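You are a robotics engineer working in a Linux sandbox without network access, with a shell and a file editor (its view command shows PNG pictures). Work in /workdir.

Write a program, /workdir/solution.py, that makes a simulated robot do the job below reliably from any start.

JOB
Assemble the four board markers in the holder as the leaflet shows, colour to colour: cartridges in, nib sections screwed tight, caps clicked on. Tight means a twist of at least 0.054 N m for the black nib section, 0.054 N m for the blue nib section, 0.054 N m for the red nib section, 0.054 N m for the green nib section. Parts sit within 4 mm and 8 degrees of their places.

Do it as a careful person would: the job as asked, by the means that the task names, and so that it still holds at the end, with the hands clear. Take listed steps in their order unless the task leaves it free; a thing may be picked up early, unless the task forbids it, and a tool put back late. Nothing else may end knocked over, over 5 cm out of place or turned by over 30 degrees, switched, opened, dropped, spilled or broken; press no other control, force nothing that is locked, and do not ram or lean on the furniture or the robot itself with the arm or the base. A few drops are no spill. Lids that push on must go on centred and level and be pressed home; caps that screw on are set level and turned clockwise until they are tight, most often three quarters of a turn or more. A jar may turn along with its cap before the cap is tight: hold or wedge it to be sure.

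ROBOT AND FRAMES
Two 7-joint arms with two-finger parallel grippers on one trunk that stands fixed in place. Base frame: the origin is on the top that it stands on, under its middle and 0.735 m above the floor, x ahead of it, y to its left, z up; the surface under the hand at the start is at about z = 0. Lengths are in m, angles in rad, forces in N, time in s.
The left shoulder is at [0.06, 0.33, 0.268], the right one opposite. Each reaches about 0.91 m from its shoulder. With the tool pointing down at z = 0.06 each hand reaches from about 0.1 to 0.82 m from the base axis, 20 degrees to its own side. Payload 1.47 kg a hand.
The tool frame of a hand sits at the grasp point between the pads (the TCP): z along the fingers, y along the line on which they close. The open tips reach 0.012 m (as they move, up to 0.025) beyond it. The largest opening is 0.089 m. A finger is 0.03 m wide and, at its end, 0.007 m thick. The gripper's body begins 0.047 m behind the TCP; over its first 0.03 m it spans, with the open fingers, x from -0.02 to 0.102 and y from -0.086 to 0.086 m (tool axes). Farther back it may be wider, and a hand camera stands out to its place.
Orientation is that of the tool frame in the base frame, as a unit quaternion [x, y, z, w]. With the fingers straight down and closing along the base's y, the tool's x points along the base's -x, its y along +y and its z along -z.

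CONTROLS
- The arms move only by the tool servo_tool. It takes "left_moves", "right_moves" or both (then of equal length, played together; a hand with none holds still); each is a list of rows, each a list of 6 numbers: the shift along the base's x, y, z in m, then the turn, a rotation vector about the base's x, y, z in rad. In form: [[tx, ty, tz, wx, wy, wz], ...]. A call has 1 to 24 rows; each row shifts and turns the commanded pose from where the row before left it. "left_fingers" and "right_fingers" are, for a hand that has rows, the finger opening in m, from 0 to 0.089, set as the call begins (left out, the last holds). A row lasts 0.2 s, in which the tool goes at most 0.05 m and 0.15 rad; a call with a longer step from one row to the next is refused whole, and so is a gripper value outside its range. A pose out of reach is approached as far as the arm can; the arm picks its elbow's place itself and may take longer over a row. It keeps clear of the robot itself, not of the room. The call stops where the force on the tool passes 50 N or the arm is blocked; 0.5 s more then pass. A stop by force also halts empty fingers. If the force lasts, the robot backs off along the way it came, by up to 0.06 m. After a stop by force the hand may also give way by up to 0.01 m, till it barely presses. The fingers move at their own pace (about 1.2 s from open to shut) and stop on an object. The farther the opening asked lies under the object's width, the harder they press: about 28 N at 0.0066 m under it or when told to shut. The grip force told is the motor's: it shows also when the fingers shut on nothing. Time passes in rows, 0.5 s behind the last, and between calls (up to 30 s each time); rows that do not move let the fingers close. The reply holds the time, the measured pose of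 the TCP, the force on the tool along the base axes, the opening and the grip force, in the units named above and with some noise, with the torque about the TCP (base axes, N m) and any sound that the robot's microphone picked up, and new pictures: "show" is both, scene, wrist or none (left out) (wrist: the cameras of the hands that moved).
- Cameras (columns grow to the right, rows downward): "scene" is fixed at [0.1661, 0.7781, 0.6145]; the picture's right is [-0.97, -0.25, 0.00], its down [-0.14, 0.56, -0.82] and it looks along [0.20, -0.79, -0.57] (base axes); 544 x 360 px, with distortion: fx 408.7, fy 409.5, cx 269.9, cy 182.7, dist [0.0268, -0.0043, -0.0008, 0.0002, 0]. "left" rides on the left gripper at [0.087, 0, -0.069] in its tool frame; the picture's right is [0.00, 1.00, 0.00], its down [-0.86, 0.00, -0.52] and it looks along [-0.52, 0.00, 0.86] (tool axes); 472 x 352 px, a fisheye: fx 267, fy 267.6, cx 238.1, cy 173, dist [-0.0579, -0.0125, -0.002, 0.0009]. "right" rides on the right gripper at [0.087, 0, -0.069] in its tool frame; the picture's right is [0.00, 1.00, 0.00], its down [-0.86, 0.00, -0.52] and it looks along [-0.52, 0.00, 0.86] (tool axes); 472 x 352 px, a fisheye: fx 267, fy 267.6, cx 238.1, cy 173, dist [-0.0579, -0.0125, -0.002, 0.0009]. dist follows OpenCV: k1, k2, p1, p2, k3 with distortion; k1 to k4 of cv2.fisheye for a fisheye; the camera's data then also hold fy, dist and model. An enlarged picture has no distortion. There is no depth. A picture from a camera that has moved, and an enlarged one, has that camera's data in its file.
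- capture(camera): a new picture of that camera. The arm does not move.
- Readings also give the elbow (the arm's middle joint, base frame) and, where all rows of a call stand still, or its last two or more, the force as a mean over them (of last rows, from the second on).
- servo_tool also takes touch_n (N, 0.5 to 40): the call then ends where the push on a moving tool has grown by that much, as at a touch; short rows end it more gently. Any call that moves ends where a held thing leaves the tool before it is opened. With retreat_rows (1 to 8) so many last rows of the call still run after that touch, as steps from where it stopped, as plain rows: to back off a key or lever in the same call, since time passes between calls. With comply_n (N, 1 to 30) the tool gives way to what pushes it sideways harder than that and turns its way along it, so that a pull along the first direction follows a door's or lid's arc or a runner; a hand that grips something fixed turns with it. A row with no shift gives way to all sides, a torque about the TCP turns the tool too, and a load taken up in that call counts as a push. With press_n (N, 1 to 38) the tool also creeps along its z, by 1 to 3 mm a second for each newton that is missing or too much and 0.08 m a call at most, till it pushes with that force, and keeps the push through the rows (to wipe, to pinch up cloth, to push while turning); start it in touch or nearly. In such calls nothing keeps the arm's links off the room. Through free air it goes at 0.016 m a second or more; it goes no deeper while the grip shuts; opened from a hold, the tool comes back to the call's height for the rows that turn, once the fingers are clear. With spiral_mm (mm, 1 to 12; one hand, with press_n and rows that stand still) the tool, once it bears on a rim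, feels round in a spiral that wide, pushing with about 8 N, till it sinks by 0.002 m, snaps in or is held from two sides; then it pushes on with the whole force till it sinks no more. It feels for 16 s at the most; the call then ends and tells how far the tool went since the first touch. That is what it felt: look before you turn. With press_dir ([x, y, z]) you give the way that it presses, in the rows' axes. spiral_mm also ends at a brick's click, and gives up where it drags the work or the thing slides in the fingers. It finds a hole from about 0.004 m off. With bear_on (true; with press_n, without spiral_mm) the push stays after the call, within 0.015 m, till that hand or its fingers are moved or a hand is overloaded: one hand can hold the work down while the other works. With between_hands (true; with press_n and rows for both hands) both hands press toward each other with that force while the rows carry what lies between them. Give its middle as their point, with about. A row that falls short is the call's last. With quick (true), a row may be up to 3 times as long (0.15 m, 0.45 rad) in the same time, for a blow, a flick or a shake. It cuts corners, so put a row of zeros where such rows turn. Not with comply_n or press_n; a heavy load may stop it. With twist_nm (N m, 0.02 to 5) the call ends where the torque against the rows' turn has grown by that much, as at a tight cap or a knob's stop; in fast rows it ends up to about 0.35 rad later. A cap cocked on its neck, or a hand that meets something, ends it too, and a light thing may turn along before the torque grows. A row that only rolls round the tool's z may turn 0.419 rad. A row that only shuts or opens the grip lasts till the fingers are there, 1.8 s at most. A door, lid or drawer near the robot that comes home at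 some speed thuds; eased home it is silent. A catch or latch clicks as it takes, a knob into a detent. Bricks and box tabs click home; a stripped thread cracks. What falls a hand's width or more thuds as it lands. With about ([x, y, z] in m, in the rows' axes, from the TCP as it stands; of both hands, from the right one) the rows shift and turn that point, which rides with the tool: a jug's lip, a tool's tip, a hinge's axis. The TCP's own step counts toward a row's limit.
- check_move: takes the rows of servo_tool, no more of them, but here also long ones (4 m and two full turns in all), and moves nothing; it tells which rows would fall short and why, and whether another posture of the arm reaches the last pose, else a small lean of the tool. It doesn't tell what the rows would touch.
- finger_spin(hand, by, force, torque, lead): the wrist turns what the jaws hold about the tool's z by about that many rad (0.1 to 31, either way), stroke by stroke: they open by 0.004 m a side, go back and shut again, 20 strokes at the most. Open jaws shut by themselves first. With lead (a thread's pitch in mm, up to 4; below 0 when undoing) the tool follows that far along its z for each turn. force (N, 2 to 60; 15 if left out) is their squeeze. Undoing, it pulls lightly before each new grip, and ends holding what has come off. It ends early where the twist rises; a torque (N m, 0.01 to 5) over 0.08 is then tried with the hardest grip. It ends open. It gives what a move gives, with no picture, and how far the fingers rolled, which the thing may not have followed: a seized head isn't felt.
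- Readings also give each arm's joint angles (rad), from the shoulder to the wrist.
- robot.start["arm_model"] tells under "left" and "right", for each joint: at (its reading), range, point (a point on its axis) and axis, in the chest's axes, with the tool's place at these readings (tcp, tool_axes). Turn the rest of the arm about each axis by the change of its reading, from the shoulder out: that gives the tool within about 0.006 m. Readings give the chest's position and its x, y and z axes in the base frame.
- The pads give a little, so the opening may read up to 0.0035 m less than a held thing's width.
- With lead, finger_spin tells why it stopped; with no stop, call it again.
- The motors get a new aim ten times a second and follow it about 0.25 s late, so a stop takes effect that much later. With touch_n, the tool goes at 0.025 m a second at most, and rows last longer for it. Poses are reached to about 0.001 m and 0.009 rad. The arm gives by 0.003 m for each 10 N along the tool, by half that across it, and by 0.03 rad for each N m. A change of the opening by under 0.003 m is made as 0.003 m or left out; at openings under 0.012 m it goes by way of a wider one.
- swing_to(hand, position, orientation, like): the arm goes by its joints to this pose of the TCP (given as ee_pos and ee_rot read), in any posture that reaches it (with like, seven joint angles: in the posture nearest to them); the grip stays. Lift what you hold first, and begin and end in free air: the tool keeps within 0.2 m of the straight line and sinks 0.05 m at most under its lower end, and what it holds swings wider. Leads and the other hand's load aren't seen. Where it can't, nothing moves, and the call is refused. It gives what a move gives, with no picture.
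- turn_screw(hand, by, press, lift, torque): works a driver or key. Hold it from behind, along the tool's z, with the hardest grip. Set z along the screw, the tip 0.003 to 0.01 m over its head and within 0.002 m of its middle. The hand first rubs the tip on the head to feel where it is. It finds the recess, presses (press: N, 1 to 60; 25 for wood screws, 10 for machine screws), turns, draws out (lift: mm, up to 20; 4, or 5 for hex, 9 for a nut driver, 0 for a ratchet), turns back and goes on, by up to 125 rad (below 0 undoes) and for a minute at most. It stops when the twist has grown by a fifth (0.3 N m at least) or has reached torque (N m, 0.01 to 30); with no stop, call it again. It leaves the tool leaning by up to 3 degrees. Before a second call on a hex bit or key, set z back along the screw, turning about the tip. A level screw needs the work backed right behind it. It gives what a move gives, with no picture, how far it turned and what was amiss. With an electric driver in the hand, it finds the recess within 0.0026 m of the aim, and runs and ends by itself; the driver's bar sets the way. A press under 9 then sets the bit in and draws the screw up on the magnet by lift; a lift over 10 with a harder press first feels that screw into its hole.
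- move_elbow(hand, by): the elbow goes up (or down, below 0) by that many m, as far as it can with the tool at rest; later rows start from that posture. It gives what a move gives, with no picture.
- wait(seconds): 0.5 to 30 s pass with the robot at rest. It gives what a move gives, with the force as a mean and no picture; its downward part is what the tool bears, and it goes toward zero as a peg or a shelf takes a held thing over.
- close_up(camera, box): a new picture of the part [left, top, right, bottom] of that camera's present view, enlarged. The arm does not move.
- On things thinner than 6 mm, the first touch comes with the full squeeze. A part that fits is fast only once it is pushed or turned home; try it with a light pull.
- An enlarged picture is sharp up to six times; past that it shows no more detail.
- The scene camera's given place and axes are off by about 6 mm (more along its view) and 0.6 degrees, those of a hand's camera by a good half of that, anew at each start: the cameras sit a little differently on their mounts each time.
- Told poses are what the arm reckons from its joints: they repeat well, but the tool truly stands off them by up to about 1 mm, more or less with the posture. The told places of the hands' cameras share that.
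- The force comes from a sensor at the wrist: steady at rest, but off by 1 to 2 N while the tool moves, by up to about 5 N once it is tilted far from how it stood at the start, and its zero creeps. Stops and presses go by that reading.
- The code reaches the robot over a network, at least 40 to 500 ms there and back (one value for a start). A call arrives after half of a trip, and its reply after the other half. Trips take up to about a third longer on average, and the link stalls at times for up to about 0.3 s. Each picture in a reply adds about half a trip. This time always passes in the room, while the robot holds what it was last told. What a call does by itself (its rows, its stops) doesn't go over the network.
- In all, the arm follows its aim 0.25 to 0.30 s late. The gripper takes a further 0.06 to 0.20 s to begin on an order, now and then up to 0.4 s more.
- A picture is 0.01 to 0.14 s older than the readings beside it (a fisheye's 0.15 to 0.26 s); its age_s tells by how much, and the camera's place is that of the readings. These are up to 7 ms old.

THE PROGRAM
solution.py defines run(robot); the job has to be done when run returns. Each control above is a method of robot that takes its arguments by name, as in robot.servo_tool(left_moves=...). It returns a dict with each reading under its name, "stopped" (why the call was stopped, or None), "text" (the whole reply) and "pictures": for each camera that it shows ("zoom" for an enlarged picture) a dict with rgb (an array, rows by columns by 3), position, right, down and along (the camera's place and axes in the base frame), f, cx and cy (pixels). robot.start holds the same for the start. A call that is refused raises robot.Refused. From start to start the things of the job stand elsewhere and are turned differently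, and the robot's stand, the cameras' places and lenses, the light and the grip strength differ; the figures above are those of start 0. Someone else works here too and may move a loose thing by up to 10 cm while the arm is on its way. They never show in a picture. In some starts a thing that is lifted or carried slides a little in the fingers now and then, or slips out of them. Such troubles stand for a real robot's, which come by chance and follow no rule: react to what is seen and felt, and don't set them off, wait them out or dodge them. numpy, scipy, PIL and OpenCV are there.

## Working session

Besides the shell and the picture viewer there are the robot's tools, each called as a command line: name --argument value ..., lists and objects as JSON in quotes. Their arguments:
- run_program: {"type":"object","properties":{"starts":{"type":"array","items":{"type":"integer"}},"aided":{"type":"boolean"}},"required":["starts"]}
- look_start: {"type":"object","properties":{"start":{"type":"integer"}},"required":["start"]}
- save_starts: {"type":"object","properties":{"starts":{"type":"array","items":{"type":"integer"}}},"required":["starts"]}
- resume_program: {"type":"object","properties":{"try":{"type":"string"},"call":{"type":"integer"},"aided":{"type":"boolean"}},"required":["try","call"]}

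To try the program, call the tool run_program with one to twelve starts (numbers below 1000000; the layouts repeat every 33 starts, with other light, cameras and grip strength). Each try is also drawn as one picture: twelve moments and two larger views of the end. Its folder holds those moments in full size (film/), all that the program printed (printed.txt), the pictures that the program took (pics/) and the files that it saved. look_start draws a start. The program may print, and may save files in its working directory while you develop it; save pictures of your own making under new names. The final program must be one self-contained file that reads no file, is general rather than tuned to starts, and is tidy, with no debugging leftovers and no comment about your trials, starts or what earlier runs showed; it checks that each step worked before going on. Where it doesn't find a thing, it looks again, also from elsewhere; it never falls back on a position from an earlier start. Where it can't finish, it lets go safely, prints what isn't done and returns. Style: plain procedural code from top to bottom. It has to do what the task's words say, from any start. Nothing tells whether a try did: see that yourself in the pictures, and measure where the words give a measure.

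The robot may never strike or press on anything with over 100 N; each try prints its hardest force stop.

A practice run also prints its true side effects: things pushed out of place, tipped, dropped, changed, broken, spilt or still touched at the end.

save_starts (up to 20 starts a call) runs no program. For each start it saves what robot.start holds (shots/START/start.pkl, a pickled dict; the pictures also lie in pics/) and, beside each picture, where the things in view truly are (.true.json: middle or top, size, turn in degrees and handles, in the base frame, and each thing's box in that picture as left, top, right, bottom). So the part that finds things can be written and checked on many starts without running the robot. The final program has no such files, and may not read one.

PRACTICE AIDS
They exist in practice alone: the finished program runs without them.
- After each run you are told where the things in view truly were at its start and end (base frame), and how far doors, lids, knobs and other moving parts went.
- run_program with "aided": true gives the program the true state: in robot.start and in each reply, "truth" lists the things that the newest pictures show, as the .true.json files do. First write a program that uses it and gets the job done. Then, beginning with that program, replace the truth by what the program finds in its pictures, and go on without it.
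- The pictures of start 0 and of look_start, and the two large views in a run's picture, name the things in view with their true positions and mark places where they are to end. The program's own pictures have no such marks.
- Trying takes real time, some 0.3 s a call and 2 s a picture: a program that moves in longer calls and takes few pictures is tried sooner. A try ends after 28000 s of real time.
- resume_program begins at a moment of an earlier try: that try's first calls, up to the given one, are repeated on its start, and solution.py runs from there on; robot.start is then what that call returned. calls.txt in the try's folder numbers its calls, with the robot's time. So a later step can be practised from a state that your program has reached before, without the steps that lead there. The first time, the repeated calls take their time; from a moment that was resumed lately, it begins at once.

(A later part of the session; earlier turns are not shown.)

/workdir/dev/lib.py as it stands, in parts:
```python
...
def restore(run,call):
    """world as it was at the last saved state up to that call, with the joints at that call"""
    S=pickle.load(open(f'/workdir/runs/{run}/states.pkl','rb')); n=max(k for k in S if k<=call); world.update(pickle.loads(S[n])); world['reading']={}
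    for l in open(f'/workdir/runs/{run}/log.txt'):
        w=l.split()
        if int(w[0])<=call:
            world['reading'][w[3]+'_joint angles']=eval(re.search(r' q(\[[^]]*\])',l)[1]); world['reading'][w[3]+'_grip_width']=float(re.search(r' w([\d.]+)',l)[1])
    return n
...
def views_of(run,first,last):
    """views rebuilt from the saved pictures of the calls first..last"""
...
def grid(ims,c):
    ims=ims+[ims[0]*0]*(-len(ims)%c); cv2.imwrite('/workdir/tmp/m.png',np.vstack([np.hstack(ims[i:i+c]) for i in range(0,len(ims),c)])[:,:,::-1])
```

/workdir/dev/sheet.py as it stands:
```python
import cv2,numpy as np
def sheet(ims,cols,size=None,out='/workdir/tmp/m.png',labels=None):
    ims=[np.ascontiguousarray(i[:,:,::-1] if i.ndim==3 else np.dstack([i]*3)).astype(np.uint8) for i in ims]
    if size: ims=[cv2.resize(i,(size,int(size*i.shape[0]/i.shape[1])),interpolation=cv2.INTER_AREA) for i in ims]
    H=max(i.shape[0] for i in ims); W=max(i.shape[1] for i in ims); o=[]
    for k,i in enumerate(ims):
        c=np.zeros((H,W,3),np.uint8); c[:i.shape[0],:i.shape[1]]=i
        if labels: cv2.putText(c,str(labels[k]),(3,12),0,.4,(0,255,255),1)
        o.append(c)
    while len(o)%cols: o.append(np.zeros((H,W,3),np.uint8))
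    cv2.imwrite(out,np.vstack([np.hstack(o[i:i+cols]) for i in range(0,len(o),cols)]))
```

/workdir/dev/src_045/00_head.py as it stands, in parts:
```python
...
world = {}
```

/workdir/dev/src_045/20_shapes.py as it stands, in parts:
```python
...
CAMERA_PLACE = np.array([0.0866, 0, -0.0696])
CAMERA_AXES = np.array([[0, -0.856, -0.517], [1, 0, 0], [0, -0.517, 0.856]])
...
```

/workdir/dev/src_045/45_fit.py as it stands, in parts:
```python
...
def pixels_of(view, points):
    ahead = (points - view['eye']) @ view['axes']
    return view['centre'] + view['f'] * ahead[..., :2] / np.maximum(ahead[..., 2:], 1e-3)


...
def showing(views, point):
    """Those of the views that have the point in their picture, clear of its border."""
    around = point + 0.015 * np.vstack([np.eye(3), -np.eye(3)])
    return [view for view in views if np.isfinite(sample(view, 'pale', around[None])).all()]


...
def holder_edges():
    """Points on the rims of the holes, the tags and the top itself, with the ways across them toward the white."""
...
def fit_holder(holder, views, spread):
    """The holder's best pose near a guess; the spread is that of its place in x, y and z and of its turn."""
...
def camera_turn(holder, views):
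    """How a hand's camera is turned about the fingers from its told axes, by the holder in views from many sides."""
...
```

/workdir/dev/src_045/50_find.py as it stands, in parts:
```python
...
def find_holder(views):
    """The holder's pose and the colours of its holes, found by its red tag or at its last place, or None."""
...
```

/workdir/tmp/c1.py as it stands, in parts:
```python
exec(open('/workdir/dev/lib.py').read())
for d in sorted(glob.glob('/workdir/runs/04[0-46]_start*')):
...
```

```bash
cd /workdir && export OMP_NUM_THREADS=1 OPENBLAS_NUM_THREADS=1; cat > tmp/c2.py <<'E'
exec(open('/workdir/dev/lib.py').read())
run='046_start109'; restore(run,374)
def relens(V,off,T=np.eye(3)):
    return [dict(v,eye=v['p']+v['R']@T@(CAMERA_PLACE+off),axes=v['R']@T@CAMERA_AXES) for v in V]
V=views_of(run,25,101); print([v['n'] for v in V])
off=np.array([3.8,-.2,-4.8])/1e3; V0=relens(V,off)
true=dict(world['holder'],top=np.array([.311,.115,.040]))
h=world.pop('holder'); print(h)
for seed in range(3):
    world['chance']=np.random.default_rng(seed)
    f=find_holder(V0[:18]); print('found',f['top'],f['match'])
    near=showing(V0,f['top']); T=camera_turn(f,near); print(len(near),Rotation.from_matrix(T).as_rotvec()*1e3)
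    g=fit_holder(f,relens(near,off,T),(.001,.001,.001,.005)); print(g['top'],g['match'])
    T=camera_turn(true,near); print(' from true',Rotation.from_matrix(T).as_rotvec()*1e3)
    g=fit_holder(true,relens(near,off,T),(.001,.001,.001,.005)); print(g['top'],g['match'])
near=showing(V0,true['top'])
ims=[]
for v in near[:12]:
    im=((v['rgb']/255.)**.75*255).astype('uint8').copy(); P=holder_edges()[0]@true['axes'].T+true['top']
    for a in pixels_of(v,P): cv2.circle(im,tuple(a.round().astype(int).tolist()),1,(255,255,0),-1)
    u=pixels_of(v,true['top']); k=150/(.12*v['f']/((true['top']-v['eye'])@v['axes'])[2]); M=np.array([[k,0,150-k*u[0]],[0,k,150-k*u[1]]])
    im=cv2.warpAffine(im,M,(300,300)); cv2.putText(im,str(v['n']),(3,14),0,.5,(255,0,255),1); ims.append(im)
grid(ims,4)
E
python3 tmp/c2.py
```

```text
[27, 30, 34, 37, 40, 45, 48, 53, 59, 62, 65, 69, 72, 75, 78, 81, 85, 89, 93, 97, 101]
{'top': array([0.3127, 0.118 , 0.0455]), 'axes': array([[ 0.1783,  0.984 ,  0.    ],
       [-0.984 ,  0.1783,  0.    ],
       [ 0.    ,  0.    ,  1.    ]]), 'match': np.float64(0.7786564021915584), 'holes': {'black': -0.075, 'blue': -0.025, 'red': 0.025, 'green': 0.075}}
found [0.3131 0.1166 0.0486] 0.4917294700897117
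10 [  4.1483  -8.0742 -25.8406]
[0.3132 0.1191 0.0466] 0.7739279075737332
 from true [  4.1782  -7.9594 -25.9002]
[0.3132 0.1191 0.0466] 0.7739264094820121
found [0.3131 0.1166 0.0486] 0.49175985454863
10 [  4.141   -8.0588 -25.8399]
[0.3132 0.1191 0.0466] 0.7740006858360551
 from true [  3.2815  -7.5505 -26.1951]
[0.3132 0.1192 0.0465] 0.7716351166314501
found [0.3131 0.1166 0.0486] 0.49175436338135564
10 [  4.1415  -8.0664 -25.8652]
[0.3132 0.1191 0.0466] 0.7740247519546715
 from true [  4.1607  -8.0319 -25.9389]
[0.3132 0.1191 0.0466] 0.7741649443444428
```

View /workdir/tmp/m.png

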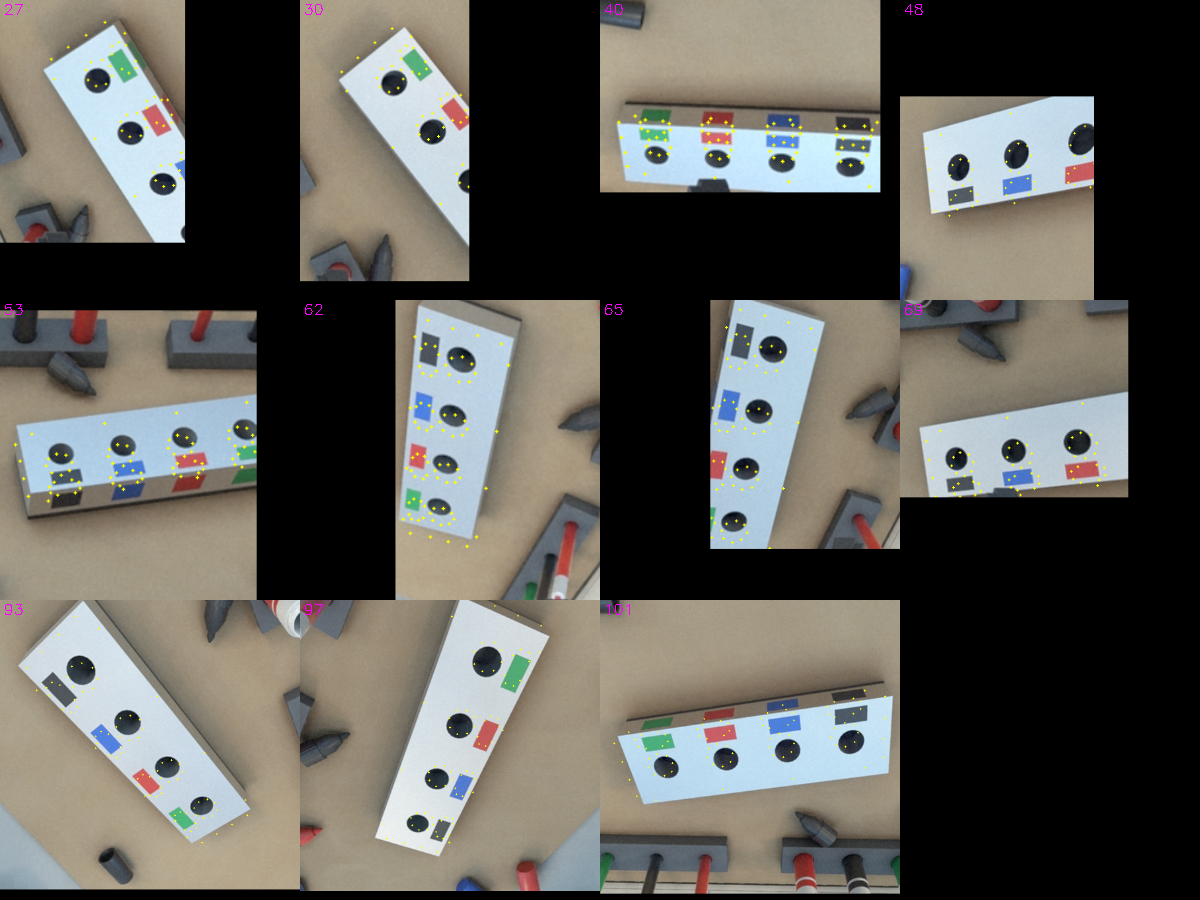

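```bash
cd /workdir && md5sum solution.py dev/final_045.py && cat tmp/c2.py && cat dev/lib.py
```

```text
726fc14b21ec9b79a2777232ed253e56  solution.py
726fc14b21ec9b79a2777232ed253e56  dev/final_045.py
exec(open('/workdir/dev/lib.py').read())
run='046_start109'; restore(run,374)
def relens(V,off,T=np.eye(3)):
    return [dict(v,eye=v['p']+v['R']@T@(CAMERA_PLACE+off),axes=v['R']@T@CAMERA_AXES) for v in V]
V=views_of(run,25,101); print([v['n'] for v in V])
off=np.array([3.8,-.2,-4.8])/1e3; V0=relens(V,off)
true=dict(world['holder'],top=np.array([.311,.115,.040]))
h=world.pop('holder'); print(h)
for seed in range(3):
    world['chance']=np.random.default_rng(seed)
    f=find_holder(V0[:18]); print('found',f['top'],f['match'])
    near=showing(V0,f['top']); T=camera_turn(f,near); print(len(near),Rotation.from_matrix(T).as_rotvec()*1e3)
    g=fit_holder(f,relens(near,off,T),(.001,.001,.001,.005)); print(g['top'],g['match'])
    T=camera_turn(true,near); print(' from true',Rotation.from_matrix(T).as_rotvec()*1e3)
    g=fit_holder(true,relens(near,off,T),(.001,.001,.001,.005)); print(g['top'],g['match'])
near=showing(V0,true['top'])
ims=[]
for v in near[:12]:
    im=((v['rgb']/255.)**.75*255).astype('uint8').copy(); P=holder_edges()[0]@true['axes'].T+true['top']
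    for a in pixels_of(v,P): cv2.circle(im,tuple(a.round().astype(int).tolist()),1,(255,255,0),-1)
    u=pixels_of(v,true['top']); k=150/(.12*v['f']/((true['top']-v['eye'])@v['axes'])[2]); M=np.array([[k,0,150-k*u[0]],[0,k,150-k*u[1]]])
    im=cv2.warpAffine(im,M,(300,300)); cv2.putText(im,str(v['n']),(3,14),0,.5,(255,0,255),1); ims.append(im)
grid(ims,4)
import glob,pickle,json,time,sys,os
for _f in sorted(glob.glob(os.environ.get('SRC','/workdir/src')+'/*.py')): exec(compile(open(_f).read(),_f,'exec'))
np.set_printoptions(precision=4,suppress=True,linewidth=180)
exec(open('/workdir/dev/sheet.py').read())
def datasets(new=False):
    out={}
    for f in sorted(glob.glob('/workdir/runs/028_start*/data.pkl')+glob.glob('/workdir/runs/03[01]_start*/data.pkl')):
        if new and '/031' not in f: continue
        out[int(f.split('start')[1].split('/')[0])]=f
    return dict(sorted(out.items()))
world['leeway']=0; world['held']=dict.fromkeys(HANDS); world['chance']=np.random.default_rng(0); world['barred']={h:[] for h in HANDS}
def load(s,cal=True):
    d=pickle.load(open(datasets()[s],'rb'))
    allv=d['views']+[v for vs in d.get('near',{}).values() for v in vs]
    for v in allv+d['fingers']:
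        v['told']=(v['eye'],v['axes']); v['eye']=v['p']+v['R']@CAMERA_PLACE; v['axes']=v['R']@CAMERA_AXES; v['masked']=False
    d['off']={}
    for h in HANDS:
        d['off'][h],d['q'+h]=camera_offset([add_layers(v) for v in d['fingers'] if v['hand']==h])
    for v in allv:
        v['eye']=v['eye']+v['R']@d['off'][v['hand']]*cal; v['masked']=True; add_layers(v)
    d['all']=allv
    return d
TN={'barrel':'barrel','cartridge':'ink cartridge','nib':'nib section','cap':'marker cap'}
NAMES=[(k,c) for k in KINDS for c in COLOURS]
def tname(n): return n[1]+' '+TN[n[0]]
def draw(v,part,half=.035,size=150):
    m=part['base']+part['axis']*SHAPES[part['kind']]['spot']; u=pixels_of(v,m); k=size/2/(half*v['f']/((m-v['eye'])@v['axes'])[2])
    M=np.array([[k,0,size/2-k*u[0]],[0,k,size/2-k*u[1]]]); im=cv2.warpAffine(v['rgb'],M,(size,size),flags=cv2.INTER_CUBIC)
    im=((im/255.)**.75*255).astype('uint8')
    P,W=part_edges(sum(SHAPES[part['kind']]['edges'].values(),[]),v['eye'],part['base'][None],part['axis'][None])
    for a in pixels_of(v,P[0])@M[:,:2].T+M[:,2]: cv2.circle(im,tuple(a.round().astype(int).tolist()),1 if size>200 else 0,(255,255,0),-1)
    cv2.circle(im,tuple((pixels_of(v,part['base'])@M[:,:2].T+M[:,2]).round().astype(int).tolist()),2,(255,0,255),-1)
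    return im

def calibrated(s):
    d=load(s); h=find_holder(d['views'])
    for hand in HANDS:
        vs=[v for v in showing(d['all'],h['top']) if v['hand']==hand]
        if len(vs)>2:
            T=camera_turn(h,vs); d['turn']=Rotation.from_matrix(T).as_rotvec()
            for v in d['all']:
                if v['hand']==hand:
                    W=v['R']@T@v['R'].T; v['eye']=v['p']+W@(v['eye']-v['p']); v['axes']=W@v['axes']
    d['holder']=fit_holder(h,showing(d['all'],h['top']),(.001,.001,.001,.005))
    return d
def cached(s):
    d=pickle.load(open(f'/tmp/cal{s}.pkl','rb')); d['all']=d['views']+[v for vs in d['near'].values() for v in vs]
    for v in d['all']: add_layers(v)
    return d
import re
def restore(run,call):
    """world as it was at the last saved state up to that call, with the joints at that call"""
    S=pickle.load(open(f'/workdir/runs/{run}/states.pkl','rb')); n=max(k for k in S if k<=call); world.update(pickle.loads(S[n])); world['reading']={}
    for l in open(f'/workdir/runs/{run}/log.txt'):
        w=l.split()
        if int(w[0])<=call:
            world['reading'][w[3]+'_joint angles']=eval(re.search(r' q(\[[^]]*\])',l)[1]); world['reading'][w[3]+'_grip_width']=float(re.search(r' w([\d.]+)',l)[1])
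    return n
def say(P):
    l=P['load']; return f"{P['hand'][0]}{np.degrees(np.arctan2(l['axis'][0],-l['axis'][2])):.0f}{'E' if l['axis'][1] else ''}/{(P['opening']-l['width'])*1e3:.0f}{'R' if abs(P['R'][2,1])>.15 else ''}:{l['cost']:.1f}:{P['cost']:.1f}"
def views_of(run,first,last):
    """views rebuilt from the saved pictures of the calls first..last"""
    calls=[int(l.split()[0]) for l in open(f'/workdir/runs/{run}/calls.txt') if 'close_up' in l]; pics=sorted(glob.glob(f'/workdir/runs/{run}/pics/*_zoom.png'),key=lambda f:int(os.path.basename(f).split('_')[0]))
    S=pickle.load(open(f'/workdir/runs/{run}/states.pkl','rb')); tr=open(f'/workdir/runs/{run}/trace.txt').read()
    lens=pickle.loads(S[min(S)])['lens'] if S else {h:dict(axes=CAMERA_AXES,eye=CAMERA_PLACE+np.array(re.search(f'calibrate {h} True \\(([^)]*)',tr)[1].split(),float)/1e3) for h in HANDS}
    L={int(l.split()[0]):l for l in open(f'/workdir/runs/{run}/log.txt')}; out=[]
    for n,f in zip(calls,pics):
        if first<=n<=last:
            j=json.load(open(f[:-3]+'json')); R=np.array([j['right'],j['down'],j['along']]).T@CAMERA_AXES.T; R=Rotation.from_matrix(R).as_matrix(); p=np.array(j['position'])-R@CAMERA_PLACE
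            l=L[max(k for k in L if k<n and ' wait ' not in L[k])]; h=l.split()[3]; q=np.array(re.search(r'-> \(([^)]*)',l)[1].split(),float)/1e3
            out.append(add_layers(dict(rgb=cv2.imread(f)[:,:,::-1].copy(),f=j['f'],centre=np.array([j['cx'],j['cy']]),eye=p+R@lens[h]['eye'],axes=R@lens[h]['axes'],hand=h,p=p,R=R,masked=True,opening=float(re.search(r' w([\d.]+)',l)[1]),n=n)))
    return out
def grid(ims,c):
    ims=ims+[ims[0]*0]*(-len(ims)%c); cv2.imwrite('/workdir/tmp/m.png',np.vstack([np.hstack(ims[i:i+c]) for i in range(0,len(ims),c)])[:,:,::-1])
```

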